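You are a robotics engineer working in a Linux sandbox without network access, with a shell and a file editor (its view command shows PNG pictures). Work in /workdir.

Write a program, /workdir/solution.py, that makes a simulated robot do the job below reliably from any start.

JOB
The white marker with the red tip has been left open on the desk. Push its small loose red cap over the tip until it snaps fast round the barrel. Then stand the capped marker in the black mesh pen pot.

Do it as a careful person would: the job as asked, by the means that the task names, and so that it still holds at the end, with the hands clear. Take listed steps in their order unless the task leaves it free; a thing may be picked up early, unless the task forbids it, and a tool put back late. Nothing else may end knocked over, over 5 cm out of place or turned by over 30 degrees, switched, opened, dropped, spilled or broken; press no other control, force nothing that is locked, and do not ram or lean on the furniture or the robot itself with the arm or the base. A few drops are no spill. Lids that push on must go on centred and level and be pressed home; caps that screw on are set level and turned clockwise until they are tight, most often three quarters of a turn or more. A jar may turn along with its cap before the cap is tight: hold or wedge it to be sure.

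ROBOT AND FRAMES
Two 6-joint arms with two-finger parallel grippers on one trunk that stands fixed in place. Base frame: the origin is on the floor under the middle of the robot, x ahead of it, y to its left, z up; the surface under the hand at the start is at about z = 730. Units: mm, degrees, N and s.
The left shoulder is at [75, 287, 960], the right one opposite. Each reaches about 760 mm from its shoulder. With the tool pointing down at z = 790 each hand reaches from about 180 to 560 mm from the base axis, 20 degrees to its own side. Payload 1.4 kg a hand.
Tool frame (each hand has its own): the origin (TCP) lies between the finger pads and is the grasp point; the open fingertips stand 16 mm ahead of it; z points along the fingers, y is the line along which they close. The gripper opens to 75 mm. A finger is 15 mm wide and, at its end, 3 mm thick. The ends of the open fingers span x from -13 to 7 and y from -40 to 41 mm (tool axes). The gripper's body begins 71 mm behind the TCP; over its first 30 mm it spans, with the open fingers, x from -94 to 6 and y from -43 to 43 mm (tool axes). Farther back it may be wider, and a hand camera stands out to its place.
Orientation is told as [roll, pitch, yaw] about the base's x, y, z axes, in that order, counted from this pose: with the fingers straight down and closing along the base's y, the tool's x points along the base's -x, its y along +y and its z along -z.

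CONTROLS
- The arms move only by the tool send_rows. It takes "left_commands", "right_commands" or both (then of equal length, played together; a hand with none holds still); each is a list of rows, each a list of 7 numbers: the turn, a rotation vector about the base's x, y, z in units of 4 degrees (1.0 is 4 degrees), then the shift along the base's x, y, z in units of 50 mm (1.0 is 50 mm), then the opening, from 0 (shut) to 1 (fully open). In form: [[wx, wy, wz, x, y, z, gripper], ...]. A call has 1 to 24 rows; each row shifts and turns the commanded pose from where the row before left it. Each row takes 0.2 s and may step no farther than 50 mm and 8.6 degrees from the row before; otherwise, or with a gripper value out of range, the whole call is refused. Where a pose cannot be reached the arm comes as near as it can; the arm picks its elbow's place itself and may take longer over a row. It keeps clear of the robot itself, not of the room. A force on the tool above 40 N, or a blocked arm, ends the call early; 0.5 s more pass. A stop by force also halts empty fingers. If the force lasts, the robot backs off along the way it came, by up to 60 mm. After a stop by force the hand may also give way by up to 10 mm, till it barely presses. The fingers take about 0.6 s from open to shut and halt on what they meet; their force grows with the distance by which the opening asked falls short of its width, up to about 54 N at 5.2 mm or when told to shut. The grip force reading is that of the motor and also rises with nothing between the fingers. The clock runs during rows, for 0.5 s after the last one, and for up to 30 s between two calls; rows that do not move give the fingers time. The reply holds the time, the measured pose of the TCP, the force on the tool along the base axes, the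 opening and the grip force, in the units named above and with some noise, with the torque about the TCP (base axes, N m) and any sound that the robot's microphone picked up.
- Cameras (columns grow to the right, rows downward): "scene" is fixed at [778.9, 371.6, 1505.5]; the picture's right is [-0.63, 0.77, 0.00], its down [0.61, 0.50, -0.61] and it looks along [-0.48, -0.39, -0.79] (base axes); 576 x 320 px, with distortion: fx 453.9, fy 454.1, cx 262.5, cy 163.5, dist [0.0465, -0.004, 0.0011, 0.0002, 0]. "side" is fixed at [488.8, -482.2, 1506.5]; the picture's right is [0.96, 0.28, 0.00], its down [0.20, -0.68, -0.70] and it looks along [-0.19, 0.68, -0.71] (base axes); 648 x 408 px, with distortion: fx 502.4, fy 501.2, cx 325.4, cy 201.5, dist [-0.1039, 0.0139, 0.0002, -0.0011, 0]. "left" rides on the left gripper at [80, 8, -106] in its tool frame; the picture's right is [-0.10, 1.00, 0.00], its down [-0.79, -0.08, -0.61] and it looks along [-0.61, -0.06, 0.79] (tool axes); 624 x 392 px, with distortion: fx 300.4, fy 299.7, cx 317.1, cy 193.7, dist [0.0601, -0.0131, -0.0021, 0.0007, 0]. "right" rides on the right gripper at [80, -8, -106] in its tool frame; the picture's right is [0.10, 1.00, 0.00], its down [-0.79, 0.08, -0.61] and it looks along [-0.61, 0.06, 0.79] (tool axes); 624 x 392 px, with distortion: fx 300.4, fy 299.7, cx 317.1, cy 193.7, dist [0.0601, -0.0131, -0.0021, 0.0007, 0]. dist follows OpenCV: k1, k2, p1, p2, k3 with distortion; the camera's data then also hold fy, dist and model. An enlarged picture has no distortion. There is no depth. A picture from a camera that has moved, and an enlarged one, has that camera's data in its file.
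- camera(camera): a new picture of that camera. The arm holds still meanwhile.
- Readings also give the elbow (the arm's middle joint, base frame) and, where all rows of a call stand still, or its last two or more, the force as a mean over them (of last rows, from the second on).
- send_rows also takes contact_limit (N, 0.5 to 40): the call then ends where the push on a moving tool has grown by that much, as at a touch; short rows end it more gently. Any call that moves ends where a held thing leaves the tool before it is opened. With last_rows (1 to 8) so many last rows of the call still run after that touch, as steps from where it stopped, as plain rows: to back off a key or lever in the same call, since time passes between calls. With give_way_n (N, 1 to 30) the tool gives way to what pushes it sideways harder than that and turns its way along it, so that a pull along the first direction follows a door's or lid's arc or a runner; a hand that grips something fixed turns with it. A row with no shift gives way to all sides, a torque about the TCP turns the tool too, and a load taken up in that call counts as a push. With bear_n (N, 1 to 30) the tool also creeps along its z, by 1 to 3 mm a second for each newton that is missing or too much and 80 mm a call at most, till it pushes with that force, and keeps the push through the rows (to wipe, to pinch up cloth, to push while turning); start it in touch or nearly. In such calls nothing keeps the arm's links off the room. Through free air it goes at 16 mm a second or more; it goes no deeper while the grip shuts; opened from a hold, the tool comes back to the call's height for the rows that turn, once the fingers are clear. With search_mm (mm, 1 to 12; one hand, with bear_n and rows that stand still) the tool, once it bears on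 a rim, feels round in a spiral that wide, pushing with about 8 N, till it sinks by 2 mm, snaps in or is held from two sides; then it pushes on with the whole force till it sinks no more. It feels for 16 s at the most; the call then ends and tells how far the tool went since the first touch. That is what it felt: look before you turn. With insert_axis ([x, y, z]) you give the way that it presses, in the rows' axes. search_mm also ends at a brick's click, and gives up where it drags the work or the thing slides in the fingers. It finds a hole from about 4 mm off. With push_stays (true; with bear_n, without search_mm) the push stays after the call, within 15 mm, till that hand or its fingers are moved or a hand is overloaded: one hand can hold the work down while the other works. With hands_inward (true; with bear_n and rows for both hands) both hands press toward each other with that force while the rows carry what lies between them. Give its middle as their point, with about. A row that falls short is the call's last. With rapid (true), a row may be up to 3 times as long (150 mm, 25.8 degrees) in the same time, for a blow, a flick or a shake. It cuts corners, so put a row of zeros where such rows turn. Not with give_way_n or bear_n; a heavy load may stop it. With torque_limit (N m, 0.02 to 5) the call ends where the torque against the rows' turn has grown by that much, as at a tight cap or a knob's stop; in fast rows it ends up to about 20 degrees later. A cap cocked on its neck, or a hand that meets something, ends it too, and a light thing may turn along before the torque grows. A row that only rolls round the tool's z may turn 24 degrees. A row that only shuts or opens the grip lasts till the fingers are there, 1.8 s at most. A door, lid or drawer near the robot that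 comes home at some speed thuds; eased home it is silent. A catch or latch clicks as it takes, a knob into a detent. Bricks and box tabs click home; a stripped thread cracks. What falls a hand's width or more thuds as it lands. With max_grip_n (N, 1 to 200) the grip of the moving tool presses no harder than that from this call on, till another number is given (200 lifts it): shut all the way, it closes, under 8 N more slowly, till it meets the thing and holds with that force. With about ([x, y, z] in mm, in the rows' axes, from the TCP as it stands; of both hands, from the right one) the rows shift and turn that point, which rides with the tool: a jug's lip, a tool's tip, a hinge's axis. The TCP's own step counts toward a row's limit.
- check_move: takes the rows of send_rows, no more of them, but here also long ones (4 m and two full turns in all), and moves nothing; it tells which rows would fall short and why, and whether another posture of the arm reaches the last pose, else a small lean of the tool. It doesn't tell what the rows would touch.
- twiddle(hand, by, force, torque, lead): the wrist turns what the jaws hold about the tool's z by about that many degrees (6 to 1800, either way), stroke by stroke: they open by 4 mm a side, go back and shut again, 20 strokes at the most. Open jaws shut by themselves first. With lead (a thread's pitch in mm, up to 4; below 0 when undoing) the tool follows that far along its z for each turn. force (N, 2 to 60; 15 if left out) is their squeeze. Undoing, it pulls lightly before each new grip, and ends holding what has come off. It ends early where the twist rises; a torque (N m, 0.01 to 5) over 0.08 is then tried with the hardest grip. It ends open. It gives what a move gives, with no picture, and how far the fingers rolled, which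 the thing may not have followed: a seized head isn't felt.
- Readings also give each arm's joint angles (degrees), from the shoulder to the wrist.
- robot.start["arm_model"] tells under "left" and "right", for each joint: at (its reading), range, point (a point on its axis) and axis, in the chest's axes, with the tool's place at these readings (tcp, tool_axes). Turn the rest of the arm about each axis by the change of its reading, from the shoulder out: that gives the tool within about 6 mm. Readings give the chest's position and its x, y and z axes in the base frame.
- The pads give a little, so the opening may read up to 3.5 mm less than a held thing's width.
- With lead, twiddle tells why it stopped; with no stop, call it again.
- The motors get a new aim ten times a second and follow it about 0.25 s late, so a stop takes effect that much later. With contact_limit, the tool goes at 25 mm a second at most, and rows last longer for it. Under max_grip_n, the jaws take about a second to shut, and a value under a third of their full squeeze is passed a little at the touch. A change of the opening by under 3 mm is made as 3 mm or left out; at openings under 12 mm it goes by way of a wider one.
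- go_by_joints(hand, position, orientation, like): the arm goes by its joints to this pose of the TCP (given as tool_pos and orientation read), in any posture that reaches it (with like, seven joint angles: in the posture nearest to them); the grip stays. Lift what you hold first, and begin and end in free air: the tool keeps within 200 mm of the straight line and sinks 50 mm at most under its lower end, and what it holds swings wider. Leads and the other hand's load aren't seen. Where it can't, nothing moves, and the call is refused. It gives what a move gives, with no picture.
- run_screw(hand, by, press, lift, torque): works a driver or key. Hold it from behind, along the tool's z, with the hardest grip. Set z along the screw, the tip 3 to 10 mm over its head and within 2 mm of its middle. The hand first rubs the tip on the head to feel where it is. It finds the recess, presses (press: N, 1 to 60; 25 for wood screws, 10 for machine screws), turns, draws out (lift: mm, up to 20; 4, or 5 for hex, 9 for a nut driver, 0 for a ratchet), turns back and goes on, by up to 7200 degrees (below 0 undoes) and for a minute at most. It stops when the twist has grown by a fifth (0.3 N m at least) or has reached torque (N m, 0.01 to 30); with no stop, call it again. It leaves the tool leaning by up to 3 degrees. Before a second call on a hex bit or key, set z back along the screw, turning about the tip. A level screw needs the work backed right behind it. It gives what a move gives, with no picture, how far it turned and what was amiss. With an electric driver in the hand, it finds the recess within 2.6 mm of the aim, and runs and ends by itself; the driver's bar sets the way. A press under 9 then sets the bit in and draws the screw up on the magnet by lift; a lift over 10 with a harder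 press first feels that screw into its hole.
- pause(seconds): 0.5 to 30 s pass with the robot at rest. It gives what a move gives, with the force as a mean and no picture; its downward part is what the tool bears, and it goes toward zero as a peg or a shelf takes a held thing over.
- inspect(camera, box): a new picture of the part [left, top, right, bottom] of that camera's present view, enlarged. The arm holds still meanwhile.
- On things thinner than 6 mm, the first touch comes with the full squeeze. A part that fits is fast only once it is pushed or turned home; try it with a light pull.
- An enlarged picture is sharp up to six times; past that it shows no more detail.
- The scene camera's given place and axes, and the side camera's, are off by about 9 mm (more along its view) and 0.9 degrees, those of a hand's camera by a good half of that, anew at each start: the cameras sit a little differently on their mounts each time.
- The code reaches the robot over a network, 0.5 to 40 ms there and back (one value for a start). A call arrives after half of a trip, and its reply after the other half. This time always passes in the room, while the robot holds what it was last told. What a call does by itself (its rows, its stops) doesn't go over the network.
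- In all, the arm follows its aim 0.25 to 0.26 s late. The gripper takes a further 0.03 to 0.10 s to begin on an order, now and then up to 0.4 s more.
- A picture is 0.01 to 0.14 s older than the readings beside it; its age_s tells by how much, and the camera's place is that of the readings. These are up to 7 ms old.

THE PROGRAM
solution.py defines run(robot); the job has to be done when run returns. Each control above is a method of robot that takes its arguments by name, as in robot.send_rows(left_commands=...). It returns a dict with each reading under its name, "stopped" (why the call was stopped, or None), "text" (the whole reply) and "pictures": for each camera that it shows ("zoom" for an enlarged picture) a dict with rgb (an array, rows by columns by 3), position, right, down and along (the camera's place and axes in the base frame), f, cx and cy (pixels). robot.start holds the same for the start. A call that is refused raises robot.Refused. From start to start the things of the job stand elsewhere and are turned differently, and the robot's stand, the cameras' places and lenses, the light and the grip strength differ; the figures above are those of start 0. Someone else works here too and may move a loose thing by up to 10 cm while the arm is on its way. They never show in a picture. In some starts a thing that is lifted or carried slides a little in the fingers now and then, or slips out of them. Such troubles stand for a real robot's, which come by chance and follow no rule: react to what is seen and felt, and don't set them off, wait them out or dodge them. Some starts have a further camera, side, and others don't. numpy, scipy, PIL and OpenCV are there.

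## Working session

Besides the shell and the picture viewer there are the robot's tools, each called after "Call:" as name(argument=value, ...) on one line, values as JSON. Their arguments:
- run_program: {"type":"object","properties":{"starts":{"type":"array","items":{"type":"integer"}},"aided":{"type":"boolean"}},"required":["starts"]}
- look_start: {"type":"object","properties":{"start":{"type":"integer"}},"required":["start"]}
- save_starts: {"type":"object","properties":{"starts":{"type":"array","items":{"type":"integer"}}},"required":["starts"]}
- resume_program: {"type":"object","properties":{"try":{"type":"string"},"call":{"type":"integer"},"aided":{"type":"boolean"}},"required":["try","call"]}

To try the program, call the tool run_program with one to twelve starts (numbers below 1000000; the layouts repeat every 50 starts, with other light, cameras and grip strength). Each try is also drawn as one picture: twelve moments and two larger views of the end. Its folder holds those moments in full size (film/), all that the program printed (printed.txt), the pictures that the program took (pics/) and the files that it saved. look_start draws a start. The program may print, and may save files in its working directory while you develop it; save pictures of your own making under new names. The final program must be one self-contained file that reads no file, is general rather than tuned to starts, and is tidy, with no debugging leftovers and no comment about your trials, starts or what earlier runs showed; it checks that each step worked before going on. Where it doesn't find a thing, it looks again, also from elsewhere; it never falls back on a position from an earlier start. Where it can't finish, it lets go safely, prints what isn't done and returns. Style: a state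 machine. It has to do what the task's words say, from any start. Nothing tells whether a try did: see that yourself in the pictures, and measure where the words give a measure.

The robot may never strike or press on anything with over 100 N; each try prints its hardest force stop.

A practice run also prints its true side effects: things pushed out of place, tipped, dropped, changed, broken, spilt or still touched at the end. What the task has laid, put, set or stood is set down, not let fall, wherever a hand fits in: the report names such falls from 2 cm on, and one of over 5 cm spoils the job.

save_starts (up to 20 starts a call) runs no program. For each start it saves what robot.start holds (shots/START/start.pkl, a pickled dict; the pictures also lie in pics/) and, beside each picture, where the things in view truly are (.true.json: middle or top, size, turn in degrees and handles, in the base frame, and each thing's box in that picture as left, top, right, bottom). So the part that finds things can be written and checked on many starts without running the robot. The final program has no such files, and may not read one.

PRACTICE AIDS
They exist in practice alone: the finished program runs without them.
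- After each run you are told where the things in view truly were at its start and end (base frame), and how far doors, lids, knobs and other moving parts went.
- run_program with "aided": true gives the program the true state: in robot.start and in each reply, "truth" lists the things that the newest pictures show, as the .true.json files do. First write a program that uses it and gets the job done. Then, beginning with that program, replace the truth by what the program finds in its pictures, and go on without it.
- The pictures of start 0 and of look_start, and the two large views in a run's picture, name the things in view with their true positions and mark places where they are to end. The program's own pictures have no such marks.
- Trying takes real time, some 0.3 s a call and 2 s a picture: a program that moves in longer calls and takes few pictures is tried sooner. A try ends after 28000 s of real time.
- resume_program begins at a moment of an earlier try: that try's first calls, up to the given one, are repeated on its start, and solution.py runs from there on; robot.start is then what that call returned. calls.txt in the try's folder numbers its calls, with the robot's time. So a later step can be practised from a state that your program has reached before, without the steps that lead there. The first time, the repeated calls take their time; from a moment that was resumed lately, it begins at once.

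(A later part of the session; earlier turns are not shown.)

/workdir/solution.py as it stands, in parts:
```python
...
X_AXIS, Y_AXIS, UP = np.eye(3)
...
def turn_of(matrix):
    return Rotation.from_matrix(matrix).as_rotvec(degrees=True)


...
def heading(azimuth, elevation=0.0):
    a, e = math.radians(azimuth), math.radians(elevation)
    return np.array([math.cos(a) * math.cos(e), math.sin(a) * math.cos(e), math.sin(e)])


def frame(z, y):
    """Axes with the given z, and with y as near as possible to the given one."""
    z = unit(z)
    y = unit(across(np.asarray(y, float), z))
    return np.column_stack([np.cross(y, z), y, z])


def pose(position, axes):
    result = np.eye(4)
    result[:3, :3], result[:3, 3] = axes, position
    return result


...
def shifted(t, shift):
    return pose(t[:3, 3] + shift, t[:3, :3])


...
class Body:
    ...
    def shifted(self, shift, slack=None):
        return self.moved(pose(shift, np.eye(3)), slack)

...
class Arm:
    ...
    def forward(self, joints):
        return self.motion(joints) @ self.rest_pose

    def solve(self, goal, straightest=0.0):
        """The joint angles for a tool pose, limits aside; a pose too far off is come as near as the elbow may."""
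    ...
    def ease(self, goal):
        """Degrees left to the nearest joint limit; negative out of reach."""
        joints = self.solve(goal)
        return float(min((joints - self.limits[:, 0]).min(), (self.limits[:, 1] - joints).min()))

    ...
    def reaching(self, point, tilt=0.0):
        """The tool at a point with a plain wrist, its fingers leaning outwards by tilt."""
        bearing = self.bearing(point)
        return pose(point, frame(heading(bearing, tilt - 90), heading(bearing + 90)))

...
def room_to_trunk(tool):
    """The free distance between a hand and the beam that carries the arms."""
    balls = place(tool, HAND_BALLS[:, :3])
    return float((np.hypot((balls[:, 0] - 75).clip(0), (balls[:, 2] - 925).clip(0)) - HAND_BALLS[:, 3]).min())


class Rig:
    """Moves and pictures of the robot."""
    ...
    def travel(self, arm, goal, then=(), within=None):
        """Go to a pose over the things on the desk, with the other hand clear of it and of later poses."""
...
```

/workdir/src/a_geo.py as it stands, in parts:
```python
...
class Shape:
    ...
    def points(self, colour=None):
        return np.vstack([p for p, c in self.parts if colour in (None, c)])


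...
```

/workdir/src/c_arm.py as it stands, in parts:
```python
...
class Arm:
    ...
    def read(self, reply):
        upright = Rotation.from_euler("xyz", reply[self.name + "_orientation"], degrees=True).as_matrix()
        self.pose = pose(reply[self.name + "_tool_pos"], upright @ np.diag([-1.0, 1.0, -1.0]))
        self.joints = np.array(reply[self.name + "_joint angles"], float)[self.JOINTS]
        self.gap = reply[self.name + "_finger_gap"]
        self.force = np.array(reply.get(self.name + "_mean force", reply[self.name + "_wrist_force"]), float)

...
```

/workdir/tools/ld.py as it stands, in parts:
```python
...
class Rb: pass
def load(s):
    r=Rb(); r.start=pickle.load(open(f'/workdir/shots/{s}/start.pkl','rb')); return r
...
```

```bash
cd /workdir && cat src/f_job.py src/z_dbg.py
```

```text
# --------------------------------------------------------------------- job

class Job:
    """The job as a state machine: each state is a method that returns the next state."""
    MOST_SETBACKS = 14

    def __init__(self, robot):
        self.rig = Rig(robot)
        self.scout = Scout(self.rig)
        self.left, self.right = self.rig.left, self.rig.right
        self.leads = {}           # where things on the desk were last seen, by shape
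        self.pot = None           # the middle of the pot's foot, as last seen
        self.pot_known = False
        self.homes = {}           # where they were first seen: patches of the desk that are free
        self.skew = np.eye(4)     # from the left arm's reckoning to the right arm's
        self.engaged = None       # the marker's axis, while the cap is held at the tip or on it
        self.capped = False
        self.stand = None         # the left tool's pose with the marker on the pot's floor
        self.peek = None          # its pose for looking at the pot, while the marker may be in there
        self.tried_axes, self.tried_lookouts = [], []
        self.setbacks = 0
        self.trouble = ""

    def run(self):
        state = self.survey
        while state:
            note("==", state.__name__, self.rig.reply["t"])  #dbg
            try:
                fault(self, state.__name__)  #dbg
                state = state()
            except (Setback, self.rig.robot.Refused) as setback:
                note("SETBACK", setback)  #dbg
                self.trouble = str(setback)
                self.setbacks += 5 if isinstance(setback, Missing) else 1
                state = self.recover

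    # ---- states that steer

    def survey(self):
        rig = self.rig
        pictures = rig.robot.start["pictures"]
        for arm in rig.arms.values():
            rig.calibrate(arm, pictures[arm.name])
        views = {name: rig.view(name, picture) for name, picture in pictures.items()}
        self.leads = {shape: self.scout.search(shape, views) for shape in (MARKER, CAP, POT)}
        return self.choose

    def choose(self):
        """The next step, from what is done and what the hands hold."""
        if not self.pot_known:
            self.pot, self.pot_known = np.append(self.locate(POT).at(0)[:2], DESK), True
        if not self.capped:
            if not self.right.load:
                return self.take_cap
            return self.line_up if self.left.load else self.take_marker
        if not self.left.load:
            return self.take_capped if self.peek is None else self.check_pot
        by_the_cap = place(inverse(self.left.load.pose), PAD)[2] > 5
        return self.carry_to_pot if by_the_cap else self.turn_round

    def recover(self):
        if self.setbacks > self.MOST_SETBACKS:
            return self.give_up
        self.draw_back()
        return self.choose

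    def give_up(self):
        """Put down what is held, and tell what is left to do."""
        for step in (self.draw_back, lambda: self.put_back(self.right), lambda: self.put_back(self.left)):
            try:
                step()
            except (Setback, self.rig.robot.Refused) as setback:
                print(f"A hand could not be cleared: {setback}")
        undone = "" if self.capped else "the cap is not on the marker, and "
        print(f"Not done: {undone}the marker does not stand in the pot ({self.trouble}).")

    def draw_back(self):
        """Draw the hands apart and up."""
        rig = self.rig
        for arm in rig.arms.values():
            if not arm.load:
                rig.grip(arm, OPENING)
        if self.engaged is not None:
            axis, self.engaged = self.engaged, None
            rig.move(self.right, shifted(self.right.pose, axis * 65), pace=8.0)
        for arm in rig.arms.values():
            rig.rise(arm)

    # ---- taking and laying down

    def take_cap(self):
        return self.fetch(self.right, CAP)

    def take_marker(self):
        return self.fetch(self.left, MARKER)

    def take_capped(self):
        return self.fetch(self.left, CAPPED)

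    def turn_round(self):
        """Lay the capped marker down so that the same hand can take it by the cap."""
        self.lay_down(self.left)
        return self.choose

    def locate(self, shape):
        body = self.leads.pop(shape, None) or self.scout.find(shape)
        self.homes.setdefault(shape, body.centre[:2])
        return body

    def tell_ends(self, cap):
        """A lying cap as the right camera shows it from one end, which tells its mouth from its top."""
        rig, right = self.rig, self.right
        grip = best_grip(right, cap, handling_grips(cap, leans=(30, 15, 5)), self.pot)[1]
        rig.travel(right, right.within_limits(grip.hover(cap, 70)))
        cap = self.scout.search(CAP, {"right": rig.look("right")})
        if cap is None:
            raise Setback("the cap is no longer where it was seen")
        return cap

    def fetch(self, arm, shape):
        """Take a thing in a working grip; if it lies awkwardly for that, first move it."""
        body = self.locate(shape)
        if shape is CAP and not body.standing:
            body = self.tell_ends(body)
        rating, grip = best_grip(arm, body, working_grips(body), self.pot)
        note("grip", round(rating, 2), grip and (grip.side.round(2), grip.lean))  #dbg
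        if rating > 0:
            self.take(arm, body, grip)
            if shape is not CAPPED:
                self.check_grip(arm)
            return self.choose
        for helper in (arm, self.rig.other(arm)):
            rating, grip = best_grip(helper, body, handling_grips(body), self.pot)
            if rating > 0:
                self.put_back(helper)
                self.take(helper, body, grip)
                self.lay_down(helper)
                self.setbacks += 1
                return self.choose
        raise Missing(f"the {shape.name} lies where no hand can take it")

    def take(self, arm, body, grip):
        """Take a thing from the desk, looking at it anew at every stage of the way down."""
        rig = self.rig
        arm.opening = OPENING / 75
        rig.travel(arm, grip.hover(body, 120), then=[grip.hover(body, 60), grip.tool(body)])
        if not arm.calibrated:
            rig.calibrate(arm, rig.look(arm.name).picture)
        for height, reach in ((120, 45), (60, 20), (20, 12), (6, 8), (6, 6), (6, 6)):
            if height < 120:
                rig.move(arm, grip.hover(body, height), within=None if height > 30 else 1.5)
            seen = self.scout.sight(arm, body, reach)
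            if seen is None:
                raise Setback(f"the {body.shape.name} is no longer where it was seen")
            body = seen
            rig.make_way(rig.other(arm), [grip.hover(body, 60), grip.tool(body)])
            if height < 10 and distance(arm.pose, grip.hover(body, height)) < 2.5:
                break
        rig.move(arm, grip.tool(body), pace=6.0, within=2.0, corrections=3)
        miss = place(inverse(arm.pose), grip.tool(body)[:3, 3])  #dbg
        rig.grip(arm, 0)
        note("gap", arm.gap, rig.reply[arm.name + "_finger_force"], "miss", miss.round(1), round(twist(arm.pose, grip.tool(body)), 1), "F", arm.force)  #dbg
        if not 14 < arm.gap < 24:
            raise Setback(f"the fingers missed the {body.shape.name}")
        load = body.moved(inverse(arm.pose))
        arm.load = arm.taken = load.shifted(-Y_AXIS * load.at(grip.station)[1])
        arm.source = arm.pose
        rig.rise(arm)

    def check_grip(self, arm):
        """Measure a held part anew; if it has slid far in the fingers, put it back to be taken again."""
        self.scout.check_load(arm)
        if arm.has_slid():
            name = arm.load.shape.name
            self.draw_back()
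            self.put_back(arm)
            raise Setback(f"the {name} slid in the fingers")

    def set_down(self, arm, tool):
        """Lower a load until the desk bears it, and let go."""
        rig = self.rig
        tool = clear_of_desk(arm.load, tool)
        rig.travel(arm, shifted(tool, UP * 55), then=[tool])
        with contextlib.suppress(Blocked):
            rig.move(arm, shifted(tool, UP * 10), within=2.5)
            rig.move(arm, shifted(tool, -UP * 3), pace=5.0)
        note("laid", (arm.pose - tool)[:3, 3].round(1), arm.force)  #dbg
        self.leads[arm.load.shape], arm.load = arm.held(), None
        rig.grip(arm, OPENING)
        rig.rise(arm)

    def put_back(self, arm):
        """Free a hand: stand its load where it stood, or lay it down."""
        if not arm.load:
            return
        rested = arm.taken.moved(arm.source)
        if rested.standing:
            self.set_down(arm, holding(arm.load, rested.centre, rested.axis, arm.source[:3, 1]))
        else:
            self.lay_down(arm)

    def lay_down(self, arm):
        """Lay a load on a free patch of the desk, turned to suit the hand that works with it."""
        self.scout.check_load(arm)
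        taker, home = (self.right, CAP) if arm.load.shape is CAP else (self.left, MARKER)
        rested = arm.taken.moved(arm.source)
        height = rested.centre[2] - (CAP_LENGTH / 2 - RADIUS) * rested.standing
        self.set_down(arm, laying(arm, taker, np.append(self.homes[home], height), self.pot))

    # ---- capping

    def line_up(self):
        """Bring the cap's mouth just in front of the tip."""
        rig, left, right = self.rig, self.left, self.right
        tool_left, tool_right = meeting(left, right, self.homes[MARKER], self.pot, self.tried_axes)
        if tool_left is None or len(self.tried_axes) == 3:
            self.tried_axes = []
            self.put_back(left)
            self.put_back(right)
            raise Setback("the parts would not go together as the hands held them")
        axis = left.load.moved(tool_left).axis
        self.tried_axes.append(axis)
        rig.travel(right, shifted(tool_right, axis * RUN_UP))
        rig.travel(left, tool_left, within=5.0)
        self.check_grip(left)
        self.engaged = axis
        rig.move(right, right.within_limits(standing_off(tool_right, axis)), within=4.0)
        self.check_grip(right)
        marker = self.scout.sight(right, left.held(), 30)
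        if marker is None:
            raise Setback("the tip was not seen in front of the cap")
        self.skew = marker.pose @ inverse(left.held().pose)
        for gap, tolerance in ((42, 0.0), (36, 1.5), (36, 1.8), (36, 2.2), (36, 2.6), (36, 3.0)):
            self.bring_cap(gap)
            pair = self.scout.sight_joint(left.held((4.0, 4.0)).moved(self.skew))
            if pair:
                marker, cap = pair
                right.load, self.skew = cap.moved(inverse(right.pose)), marker.pose @ inverse(left.held().pose)
                if np.hypot(*self.cap_offset()[:2]) < tolerance:
                    return self.slide_on
            elif tolerance:
                raise Setback("the tip and the cap were not seen together")
        raise Setback("the cap would not line up with the tip")

    def slide_on(self):
        for gap, corrections in ((31, 3), (25, 2), (18, 1), (10, 0), (0, 0)):
            self.bring_cap(gap, corrections)
            if self.cap_offset()[2] > gap + 8:
                raise Setback("the cap caught on the tip")
        return self.press_home

    def press_home(self):
        """Press harder until the cap snaps on, then try it with a light pull."""
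        rig, left, right = self.rig, self.left, self.right
        joint, rest = left.held(), {left: left.pose, right: right.pose}

        def ramp(start, end):
            forces = [*np.linspace(start, end, 2 + int(abs(end - start) / 2)), end, end]
            rig.play({arm: [arm.pressing(tool, joint.at(0), joint.axis * force * arm.side) for force in forces]
                      for arm, tool in rest.items()})
            note("ramp", end, self.cap_offset().round(1), "moved", [((a.pose - t)[:3, 3] @ joint.pose[:3, :3]).round(1).tolist() for a, t in rest.items()], [round(twist(a.pose, t), 1) for a, t in rest.items()], "F", [round(a.force @ joint.axis, 1) for a in rest], rig.sounds)  #dbg
            return end

        rig.sounds, force = "", 0.0
        while "snap" not in rig.sounds and force < 22:
            force = ramp(force, max(7.0, force + 3))
        ramp(force, 0.0)
        seated = self.cap_offset()[2]
        ramp(0.0, -3.0)
        given = self.cap_offset()[2] - seated
        ramp(-3.0, 0.0)
        if "snap" not in rig.sounds.rpartition("pop")[2] or seated > 6 or given > 7:
            raise Setback("the cap did not snap fast")
        return self.let_go_cap

    def let_go_cap(self):
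        rig, left, right = self.rig, self.left, self.right
        cap = right.held()
        clip = inverse(self.skew @ left.pose)[:3, :3] @ cap.pose[:3, 1]
        left.load = Body(CAPPED, pose(left.load.at(0), frame(left.load.axis, clip)))
        right.load, self.capped, self.engaged = None, True, None
        rig.grip(right, OPENING)
        rig.move(right, shifted(right.pose, cap.axis * 70))
        return self.choose

    def cap_offset(self):
        """The cap's mouth in the marker's frame."""
        return place(inverse(self.skew @ self.left.held().pose), self.right.held().at(0))

    def bring_cap(self, gap, corrections=4):
        """Put the cap on the marker's axis, its mouth a gap from the shoulder."""
        marker, cap = self.left.held().moved(self.skew), self.right.held()
        rotation = turn(np.degrees(np.cross(cap.axis, marker.axis)))
        goal = swing(cap.at(0), rotation, marker.at(gap) - cap.at(0)) @ self.right.pose
        self.rig.move(self.right, goal, pace=6.0, within=1.2, corrections=corrections)
        note("bring", gap, self.cap_offset().round(1), self.right.force, self.left.force)  #dbg

    # ---- standing it in the pot

    def carry_to_pot(self):
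        """Hold the marker upright over the pot.

        The left camera measures the pot on the way but cannot see it from there, so the right
        camera watches that the pot stays where it is.
        """
        rig, scout, left, right = self.rig, self.scout, self.left, self.right
        above = UP * (POT_HEIGHT + 18)
        scout.check_load(left)
        stand = standing_in(left, self.pot)
        self.peek = peeking(left, self.pot, stand, self.tried_lookouts)
        swept = np.vstack([left.balls(p) for p in (*left.route(self.peek), shifted(stand, above), stand)])
        watch = watching(right, self.pot, swept, self.tried_lookouts)
        self.tried_lookouts += [self.peek, watch]
        right.opening = 1.0
        rig.travel(right, watch)
        rig.travel(left, self.peek)
        watched = scout.sight_pot("right", self.pot)
        pot = watched and scout.sight_pot("left", self.pot)
        if pot is None:
            self.pot_known = False
            raise Setback("the pot is no longer where it was seen")
        self.pot = np.append(pot.at(0)[:2], DESK)
        stand = standing_in(left, pot.at(POT_HEIGHT) - UP * POT_HEIGHT)
        stood, skew = left.load.moved(stand), watched.at(POT_HEIGHT) - pot.at(POT_HEIGHT)
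        rig.travel(left, shifted(stand, above + UP * 10))
        for _ in range(4):
            scout.check_load(left)
            stand = holding(left.load, stood.centre, stood.axis, stand[:3, 1])
            note("standing", left.solve(stand).round(), left.load.moved(stand).axis.round(2))  #dbg
            rig.move(left, shifted(stand, above), pace=10.0, within=2.5)
            offset = scout.sight_over_pot(watched, left.held().shifted(skew))
            if "truth" in rig.robot.start: note("TRUE", [(t["name"], t["centre"], t.get("tilt")) for t in rig.robot.camera(camera="right")["truth"] if t["name"] in ("marker", "marker cap", "pen pot")])  #dbg
            self.stand, stood, skew = shifted(stand, -offset), stood.shifted(-offset), skew + offset
            if np.linalg.norm(offset) < 8:
                return self.lower
        raise Setback("the marker would not line up with the pot")

    def lower(self):
        """Lower the marker until the pot's floor bears it, and let go."""
        rig, left = self.rig, self.left
        for height in (80, 45, 14):
            rig.move(left, shifted(self.stand, UP * height), pace=10.0, within=4.0)
        for _ in range(8):
            before = left.pose[2, 3]
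            rig.move(left, shifted(left.pose, -UP * 4), pace=5.0)
            note("low", (left.pose - self.stand)[:3, 3].round(1), left.force)  #dbg
            if before - left.pose[2, 3] < 1.5 and before < self.stand[2, 3] + 8:
                break
        if "truth" in rig.robot.start: note("TRUE", [(t["name"], t["centre"], t.get("tilt")) for t in rig.robot.camera(camera="right")["truth"] if t["name"] in ("marker", "marker cap", "pen pot")])  #dbg
        left.load = None
        rig.grip(left, OPENING)
        rig.move(left, shifted(left.pose, UP * 20 - left.pose[:3, 2] * 75), pace=10.0)
        return self.check_pot

    def check_pot(self):
        """Take the hand away and look whether the marker stands in the pot."""
        self.rig.travel(self.left, self.peek)
        self.peek = None
        if any(self.scout.stands_in_pot(name, self.pot) for name in ("left", "right", *self.rig.fixed)):
            print("Done: the capped marker stands in the pot.")
            return None
        raise Setback("the marker was not seen standing in the pot")


def run(robot):
    Job(robot).run()
np.set_printoptions(suppress=True, linewidth=200, legacy="1.25")  #dbg
DBG = {"n": 0, "robot": None}  #dbg
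def note(*a):  #dbg
    with open("log.txt", "a") as f: print(*a, file=f)  #dbg
def show(tag, view, bodies):  #dbg
    if view is None: return  #dbg
    im = np.ascontiguousarray(view.raw[..., ::-1]).copy()  #dbg
    for b in bodies:  #dbg
        if b is None: continue  #dbg
        _, px, _, kinds = outline(view, b, [o for o in bodies if o is not None and o is not b])  #dbg
        for (u, v), k in zip(px, kinds): cv2.circle(im, (int(round(u)), int(round(v))), 0, (0, 255, 0) if k else (255, 255, 0), -1)  #dbg
    for P in view.fingers: cv2.polylines(im, [np.rint(P).astype(np.int32)], True, (120, 60, 0), 1)  #dbg
    cv2.putText(im, tag + " " + " ".join(f"{b.fit:.2f}/{b.barrel_fit:.2f}" for b in bodies if b), (3, 380 if im.shape[0] > 385 else 310), 0, 0.5, (255, 255, 255), 1)  #dbg
    DBG["n"] += 1  #dbg
    cv2.imwrite(f"v{DBG['n']:03d}_{tag}.jpg", im, [cv2.IMWRITE_JPEG_QUALITY, 90])  #dbg
    pic = {k: v for k, v in view.picture.items() if k != "rgb"}  #dbg
    pic["png"] = cv2.imencode(".png", np.ascontiguousarray(view.picture["rgb"]))[1]  #dbg
    pickle.dump(dict(pic=pic, camera=view.camera, fingers=view.fingers, bodies=[(b.shape.name, b.pose, b.fit, b.barrel_fit) for b in bodies if b]), open(f"v{DBG['n']:03d}_{tag}.pkl", "wb"))  #dbg
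def fault(job, name):  #dbg
    DBG[name] = DBG.get(name, 0) + 1  #dbg
    what = FAULTS.get((name, DBG[name]))  #dbg
    if what: note("FAULT", what)  #dbg
    if what in ("left", "right"):  #dbg
        arm = job.rig.arms[what]  #dbg
        job.rig.robot.send_rows(**{what + "_commands": [[0, 0, 0, 0, 0, 0, 0.45]] * 2})  #dbg
        job.rig.grip(arm, 0)  #dbg
    if what == "quit": job.setbacks = 99; raise Setback("forced")  #dbg
    if what == "pot": job.pot = job.pot + heading(job.pot[0] * 37) * 90  #dbg
FAULTS = {}  #dbg
```

View /workdir/runs/030_start51/film.png

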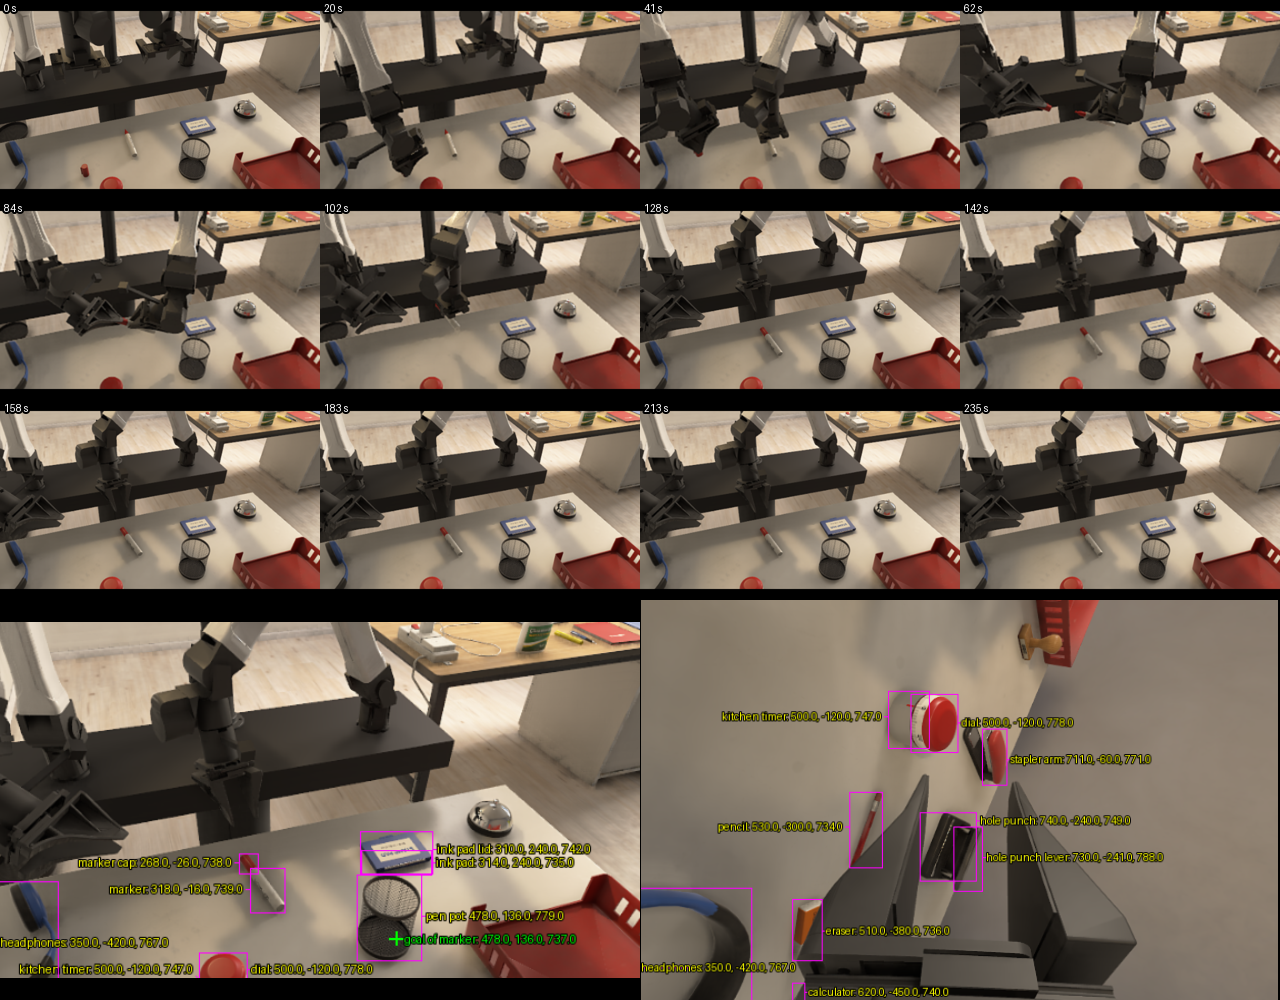

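```bash
cd /workdir && cat tools/ld.py tools/ed.py tools/t23.py; grep -h "robot's body\|other arm\|meet" runs/*/log.txt | grep -v "^meeting" | sed 's/row [0-9]*//g; s/[0-9.]* mm.*//' | sort | uniq -c; grep -l "robot's body" runs/*/log.txt; ls runs/030_start51/film
```

```text
import sys,json,pickle,glob,os; sys.path.insert(0,'/workdir/tools'); from mont import mont
for f in sorted(glob.glob('/workdir/src/*.py')): exec(compile(open(f).read(),f,'exec'))
class Rb: pass
def load(s):
    r=Rb(); r.start=pickle.load(open(f'/workdir/shots/{s}/start.pkl','rb')); return r
def truths(s):
    T={}
    for f in glob.glob(f'/workdir/shots/{s}/pics/*.true.json'):
        for t in json.load(open(f))['things']: T[t['name']]=t
    return T
def loadv(f):
    d=pickle.load(open(f,'rb')); pic=dict(d['pic']); pic['rgb']=cv2.imdecode(pic.pop('png'),1)
    v=View(pic,d['camera']); v.fingers=d['fingers']
    SH={s.name:s for s in (MARKER,CAP,CAPPED,POT)}; SH["barrel"]=CAPPED
    return v,[Body(SH[b[0]],b[1],fit=b[2],barrel_fit=b[3]) for b in d['bodies']]

def sub(p,a,b,new):
    s=open(p).read(); i=s.index(a); j=s.index(b,i) if b else len(s); open(p,'w').write(s[:i]+new+s[j:])
def rep(p,a,new):
    s=open(p).read(); assert a in s,(p,a); open(p,'w').write(s.replace(a,new))
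G,V,A,P,S,J=['/workdir/src/'+n for n in 'a_geo.py b_vis.py c_arm.py d_plan.py e_scout.py f_job.py'.split()]
exec(open('/workdir/tools/ld.py').read())
import time
note=lambda *a:None
rig=Rig(load(0)); L,R=rig.left,rig.right
seen=set()
for s in range(50):
    T=truths(s); m=np.array(T['marker']['centre']); c=np.array(T['marker cap']['centre']); pot=np.array(T['pen pot']['centre']); pot[2]=DESK
    ax=heading(180); mk=Body(MARKER,pose(m+ax*30.8,frame(ax,UP)))
    cp=Body(CAP,pose(c-UP*20,turn(UP*-90)))
    L.load=R.load=None
    r1,g1=best_grip(L,mk,working_grips(mk),pot); r2,g2=best_grip(R,cp,working_grips(cp),pot)
    L.load=mk.moved(inverse(g1.tool(mk))); R.load=cp.moved(inverse(g2.tool(cp)))
    key=tuple(m[:2].round(-1)); mt=''
    if 0:
        seen.add(key); a,b=meeting(L,R,m[:2],pot,[]); mt=(L.solve(a).round(),R.solve(b).round())
    L.load=Body(CAPPED,L.load.pose); tl=laying(L,L,m,pot); laid=L.load.moved(tl); lc=comfort(L,tl,pot)
    L.load=None; r3,g3=best_grip(L,laid,working_grips(laid),pot); L.load=laid.moved(inverse(g3.tool(laid)))
    st=standing_in(L,pot); pk=peeking(L,pot,st,[]); L.pose=L.lifted(g3.tool(laid))
    sw=np.vstack([L.balls(p) for p in (*L.route(pk),shifted(st,UP*115),st)]); R.load=None; w=watching(R,pot,sw,[])
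    row=[r1,r2,lc,r3,comfort(L,st,None),comfort(L,shifted(st,UP*125),None),comfort(L,pk,None),comfort(R,w,None)]
    if min(row)<0.7 or g3.lean!=-20 or abs(L.solve(st)[4]-90)>1: print(s,L.solve(st).round(),m[:2],pot[:2],np.round(row,1),g1.lean,g3.lean,round(np.linalg.norm(place(pk,L.camera[:3,3])-pot-UP*48)))
      1 STOP stopped in  (left hand): the arm was blocked (arm near the other arm); the commanded pose is now the measured one
     25 TEXT ["left hand out of reach, approached as far as the arm can:  (: the arm would meet the robot's body; short by 
      2 TEXT ['left hand out of reach, approached as far as the arm can:  (: the arm would meet the other arm; short by 
runs/025_start27/log.txt
runs/030_start51/log.txt
00_0s.png
01_20s.png
02_41s.png
03_62s.png
04_84s.png
05_102s.png
06_128s.png
07_142s.png
08_158s.png
09_183s.png
10_213s.png
11_235s.png
```

```bash
cd /workdir && cp -r src src_030 && cat build.py && cat > tools/probe_body.py <<'EOF'
def run(robot):
    rig = Rig(robot); L, R = rig.left, rig.right
    rng = np.random.default_rng(1)
    out = []
    for arm in (L, R):
        other = rig.other(arm)
        rig.travel(other, other.reaching(np.array([400.0, 480.0 * other.side, 950.0])))
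        rig.travel(arm, arm.reaching(np.array([360.0, 100.0 * arm.side, 950.0])))
        n = 0
        while n < 170:
            p = np.array([rng.uniform(170, 310), rng.uniform(-150, 350) * arm.side, rng.uniform(738, 900)])
            side = heading(rng.uniform(0, 360)); lean = rng.uniform(-40, 40)
            s, c = math.sin(math.radians(lean)), math.cos(math.radians(lean))
            tool = pose(p, frame(-UP * c - side * s, np.cross(side, UP)))
            if arm.ease(tool) < 8 or not -40 < room_to_trunk(tool) < 110: continue
            way = [arm.pose] + [arm.forward(arm.joints + (arm.solve(shifted(tool, X_AXIS * 120)) - arm.joints) * k) for k in (0.25, 0.5, 0.75, 1)] + [tool]
            if arm.ease(shifted(tool, X_AXIS * 120)) < 5: continue
            rows = [[*(turn_of(b[:3, :3] @ a[:3, :3].T) / 4).tolist(), *((b - a)[:3, 3] / 50).tolist(), 40 / 75] for a, b in zip(way, way[1:])]
            try:
                r = robot.check_move(**{arm.name + "_commands": rows})
            except robot.Refused as e:
                print("refused", e); n += 1; continue
            out.append((arm.name, tool, r["text"]))
            n += 1
    pickle.dump(out, open("probe.pkl", "wb"))
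    pickle.dump({k: v for k, v in robot.start.items() if k != "truth"}, open("start.pkl", "wb"))
EOF
python3 build.py && cat tools/probe_body.py >> solution.py
```

```text
import sys,glob,re
final='final' in sys.argv
out=''
for f in sorted(glob.glob('/workdir/src/*.py')): out+=open(f).read().rstrip('\n')+'\n\n\n'
if len(sys.argv)>1 and not final: out=out.replace('FAULTS = {}','FAULTS = '+sys.argv[1])
if final:
    out=''.join(l for l in out.splitlines(True) if not l.rstrip().endswith('#dbg'))
    out=re.sub(r'\n{4,}','\n\n\n',out)
out=out.rstrip('\n')+'\n'
compile(out,'solution.py','exec')
open('/workdir/solution.py','w').write(out); print(len(out.splitlines()),'lines')
1694 lines
```

Call:
run_program(starts=[51], aided=true)

```text
start 51: the program ran to its end; ended at 28 s after 344 calls; force stops 0; side effects: none; picture: runs/031_start51/film.png
truly, at the start (base frame, mm): marker middle [316.0, -21.0, 739.0], turned -90.0 degrees; pen pot middle [478.0, 136.0, 779.0], turned 18.0 degrees; marker cap middle [400.0, -182.0, 750.0], turned -90.0 degrees; dial middle [500.0, -120.0, 778.0], turned to 0.0 degrees (shut 0.0, open 355.0); ink pad lid middle [310.0, 240.0, 742.0], turned to -0.0 degrees (shut 0.0, open 170.0); ink pad middle [314.0, 240.0, 735.0], turned -90.0 degrees; kitchen timer middle [500.0, -120.0, 747.0], turned -90.0 degrees; headphones middle [350.0, -420.0, 767.0], turned -70.0 degrees; pencil middle [530.0, -300.0, 734.0], turned -80.0 degrees; eraser middle [510.0, -380.0, 736.0], turned -65.0 degrees
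truly, at the end (base frame, mm): marker middle [316.0, -21.0, 739.0], turned -90.0 degrees; pen pot middle [478.0, 136.0, 779.0], turned 18.0 degrees; marker cap middle [400.0, -182.0, 750.0], turned -90.0 degrees; dial middle [500.0, -120.0, 778.0], turned to 0.0 degrees (shut 0.0, open 355.0); desk bell middle [290.0, 460.0, 761.0], turned -90.0 degrees; kitchen timer middle [500.0, -120.0, 747.0], turned -90.0 degrees; pencil middle [530.0, -300.0, 734.0], turned -80.0 degrees; ink pad lid middle [310.0, 240.0, 742.0], turned to -0.0 degrees (shut 0.0, open 170.0); ink pad middle [314.0, 240.0, 735.0], turned -90.0 degrees; headphones middle [350.0, -420.0, 767.0], turned -70.0 degrees; eraser middle [510.0, -380.0, 736.0], turned -65.0 degrees; letter tray middle [680.0, 380.0, 762.0], turned -90.0 degrees; stapler arm middle [711.0, -60.0, 771.0], turned to -0.0 degrees (shut 0.0, open 9.0); hole punch lever middle [730.0, -241.0, 788.0], turned to -0.0 degrees (shut 0.0, open 16.0); stapler middle [710.0, -60.0, 746.0], turned -10.0 degrees; hole punch middle [740.0, -240.0, 749.0], turned -85.0 degrees
truly, parts that move: dial turns from 0 (shut) to 355 (open) degrees: 0 at the start, 0 to 0 on the way, 0 at the end; ink pad lid turns from 0 (shut) to 170 (open) degrees: -0 at the start, -0 to -0 on the way, -0 at the end; hole punch lever turns from 0 (shut) to 16 (open) degrees: -0 at the start, -0 to -0 on the way, -0 at the end; desk lamp switch slides from 0 (shut) to 2 (open) mm: -0 at the start, -0 to -0 on the way, -0 at the end; stapler arm turns from 0 (shut) to 9 (open) degrees: -0 at the start, -0 to -0 on the way, -0 at the end
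```

```bash
cd /workdir && python3 build.py && cat > tools/t26.py <<'EOF'
exec(open('/workdir/tools/ld.py').read())
import re
D=pickle.load(open('/workdir/runs/031_start51/probe.pkl','rb'))
r=Rb(); r.start=pickle.load(open('/workdir/runs/031_start51/start.pkl','rb')); rig=Rig(r)
from collections import Counter
print(Counter(re.sub(r'[0-9.]+','#',d[2])[:300] for d in D).most_common(8))
print(rig.left.points.round())
for name,tool,text in sorted(D,key=lambda d:room_to_trunk(d[1]))[::6]:
    print(name,tool[:3,3].round(),tool[:3,2].round(2),round(room_to_trunk(tool)),text[:170].replace('\n',' | '))
EOF
python3 tools/t26.py
```

```text
1694 lines
[('every row is in reach', 200), ("right hand would fall short: row # (row #: the arm would meet the robot's body; short by # mm and # degrees; no clear posture reaches the last pose from here)", 35), ("left hand would fall short: row # (row #: the arm would meet the robot's body; short by # mm and # degrees; no clear posture reaches the last pose from here)", 32), ("left hand would fall short: row # (row #: the arm would meet the robot's body; short by # mm and # degrees; no clear posture reaches the last pose from here; it does with the tool turned by [-#, #, #] degrees about the base axes)", 17), ("right hand would fall short: row # (row #: the arm would meet the robot's body; short by # mm and # degrees; no clear posture reaches the last pose from here; it does with the tool turned by [-#, #, -#] degrees about the base axes)", 13), ("right hand would fall short: row # (row #: the arm would meet the robot's body; short by # mm and # degrees; no clear posture reaches the last pose from here; it does with the tool turned by [-#, #, #] degrees about the base axes)", 12), ("left hand would fall short: row # (row #: the arm would meet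 the robot's body; short by # mm and # degrees; no clear posture reaches the last pose from here; it does with the tool turned by [-#, #, -#] degrees about the base axes)", 7), ("left hand would fall short: row # (row #: the arm would meet the robot's body; short by # mm and # degrees; no clear posture reaches the last pose from here; it does with the tool turned by [#, #, #] degrees about the base axes)", 6)]
[[  60.  300.  919.]
 [  75.  287.  960.]
 [ 118.  248. 1218.]
 [ 303.   83. 1260.]
 [ 333.   56. 1187.]
 [ 304.   83. 1151.]]
left [172. -48. 835.] [ 0.39  0.2  -0.9 ] -26 left hand would fall short: row 5 (row 5: the arm would meet the robot's body; short by 31.0 mm and 0.0 degrees; no clear posture reaches the last pose from here)
right [ 190. -219.  888.] [ 0.53 -0.34 -0.78] -26 every row is in reach
right [ 173. -135.  819.] [ 0.35  0.37 -0.86] -21 right hand would fall short: row 5 (row 5: the arm would meet the robot's body; short by 56.0 mm and 0.0 degrees; no clear posture reaches the last pose from here)
right [ 192. -162.  872.] [ 0.47  0.43 -0.77] -14 right hand would fall short: row 5 (row 5: the arm would meet the robot's body; short by 30.0 mm and 0.0 degrees; no clear posture reaches the last pose from here; it doe
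right [235.  21. 864.] [ 0.56  0.06 -0.83] -3 every row is in reach
right [244.  -9. 776.] [ 0.47 -0.15 -0.87] 2 right hand would fall short: row 5 (row 5: the arm would meet the robot's body; short by 53.0 mm and 0.0 degrees; no clear posture reaches the last pose from here)
left [224. -27. 844.] [ 0.33  0.14 -0.93] 9 every row is in reach
left [240.  41. 876.] [ 0.45 -0.09 -0.89] 13 every row is in reach
right [184. -54. 785.] [ 0.17  0.24 -0.96] 15 right hand would fall short: row 5 (row 5: the arm would meet the robot's body; short by 50.0 mm and 0.0 degrees; no clear posture reaches the last pose from here)
right [212. -88. 805.] [ 0.32 -0.33 -0.89] 19 right hand would fall short: row 5 (row 5: the arm would meet the robot's body; short by 18.0 mm and 0.0 degrees; no clear posture reaches the last pose from here; it doe
left [229. 264. 845.] [ 0.33 -0.21 -0.92] 22 every row is in reach
right [225.  89. 891.] [ 0.38 -0.19 -0.91] 24 every row is in reach
left [208. 191. 786.] [ 0.21 -0.23 -0.95] 27 left hand would fall short: row 5 (row 5: the arm would meet the robot's body; short by 35.0 mm and 0.0 degrees; no clear posture reaches the last pose from here; it does
right [203.  92. 739.] [ 0.32  0.53 -0.79] 30 right hand would fall short: row 5 (row 5: the arm would meet the robot's body; short by 45.0 mm and 0.0 degrees; no clear posture reaches the last pose from here)
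left [238. 330. 761.] [ 0.2   0.06 -0.98] 32 left hand would fall short: row 5 (row 5: the arm would meet the robot's body; short by 45.0 mm and 0.0 degrees; no clear posture reaches the last pose from here; it does
left [198. 337. 869.] [ 0.26 -0.52 -0.81] 36 every row is in reach
right [189.  68. 879.] [ 0.09 -0.01 -1.  ] 37 every row is in reach
left [225. -91. 783.] [ 0.14  0.01 -0.99] 39 left hand would fall short: row 5 (row 5: the arm would meet the robot's body; short by 46.0 mm and 0.0 degrees; no clear posture reaches the last pose from here; it does
left [229. -97. 841.] [ 0.23 -0.21 -0.95] 41 every row is in reach
right [ 204. -198.  750.] [ 0.12 -0.18 -0.98] 42 right hand would fall short: row 5 (row 5: the arm would meet the robot's body; short by 50.0 mm and 0.0 degrees; no clear posture reaches the last pose from here; it doe
left [181. 331. 825.] [-0.01  0.04 -1.  ] 43 left hand would fall short: row 5 (row 5: the arm would meet the robot's body; short by 39.0 mm and 0.0 degrees; no clear posture reaches the last pose from here)
right [252. -62. 821.] [ 0.34 -0.25 -0.91] 47 every row is in reach
left [202. 263. 838.] [-0.18 -0.01 -0.98] 49 every row is in reach
left [222. 139. 838.] [-0.07 -0.   -1.  ] 50 every row is in reach
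left [235. 194. 878.] [ 0.23 -0.18 -0.96] 52 every row is in reach
right [182. -81. 844.] [ 0.04  0.22 -0.97] 54 right hand would fall short: row 5 (row 5: the arm would meet the robot's body; short by 31.0 mm and 0.0 degrees; no clear posture reaches the last pose from here)
left [212. 350. 780.] [-0.09  0.12 -0.99] 56 left hand would fall short: row 5 (row 5: the arm would meet the robot's body; short by 49.0 mm and 0.0 degrees; no clear posture reaches the last pose from here)
left [188.  78. 898.] [ 0.09  0.06 -0.99] 59 every row is in reach
right [262. 142. 820.] [ 0.28 -0.04 -0.96] 61 right hand would fall short: row 5 (row 5: the arm would meet the robot's body; short by 16.0 mm and 0.0 degrees; no clear posture reaches the last pose from here; it doe
right [ 190. -272.  789.] [-0.   -0.5  -0.87] 62 right hand would fall short: row 5 (row 5: the arm would meet the robot's body; short by 41.0 mm and 0.0 degrees; no clear posture reaches the last pose from here)
right [231. -79. 899.] [ 0.19 -0.1  -0.98] 63 every row is in reach
left [232. -32. 869.] [ 0.  0. -1.] 64 every row is in reach
right [228. -19. 750.] [ 0.04  0.04 -1.  ] 68 every row is in reach
right [ 232. -235.  806.] [ 0.07 -0.1  -0.99] 70 every row is in reach
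left [241. 299. 821.] [ 0.25 -0.44 -0.86] 73 every row is in reach
right [237. -52. 885.] [ 0.07  0.03 -1.  ] 74 every row is in reach
right [277.  51. 810.] [ 0.31 -0.24 -0.92] 75 every row is in reach
left [ 254. -109.  833.] [ 0.02  0.01 -1.  ] 76 every row is in reach
left [275. 321. 887.] [ 0.25  0.09 -0.96] 78 every row is in reach
right [ 203. -185.  872.] [-0.02  0.26 -0.97] 81 every row is in reach
right [223. -63. 870.] [ 0.03 -0.03 -1.  ] 82 every row is in reach
right [214.  50. 814.] [ 0.03  0.56 -0.83] 84 right hand would fall short: row 5 (row 5: the arm would meet the robot's body; short by 18.0 mm and 0.0 degrees; no clear posture reaches the last pose from here; it doe
left [220. 272. 770.] [-0.37 -0.14 -0.92] 86 every row is in reach
left [207. 112. 755.] [-0.28  0.33 -0.9 ] 87 every row is in reach
right [251. -47. 858.] [ 0.18 -0.5  -0.85] 89 every row is in reach
right [286. -77. 856.] [ 0.35 -0.47 -0.81] 90 every row is in reach
left [303.  25. 860.] [ 0.41  0.18 -0.89] 91 every row is in reach
right [220.  77. 823.] [ 0.04  0.18 -0.98] 93 every row is in reach
left [217. -56. 846.] [-0.3  -0.54 -0.79] 95 every row is in reach
left [ 243. -117.  766.] [ 0.11 -0.26 -0.96] 97 every row is in reach
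left [270. 286. 782.] [ 0.29  0.48 -0.83] 98 every row is in reach
left [209. 306. 821.] [-0.15  0.41 -0.9 ] 100 left hand would fall short: row 5 (row 5: the arm would meet the robot's body; short by 4.0 mm and 0.0 degrees; no clear posture reaches the last pose from here; it does 
left [292.  53. 876.] [ 0.34  0.48 -0.81] 103 every row is in reach
right [251. -57. 853.] [-0.2   0.22 -0.96] 104 every row is in reach
right [276. -19. 789.] [-0.16 -0.   -0.99] 106 every row is in reach
left [250. 244. 819.] [ 0.08  0.53 -0.84] 107 every row is in reach
right [221. -73. 865.] [-0.29  0.18 -0.94] 108 every row is in reach
```

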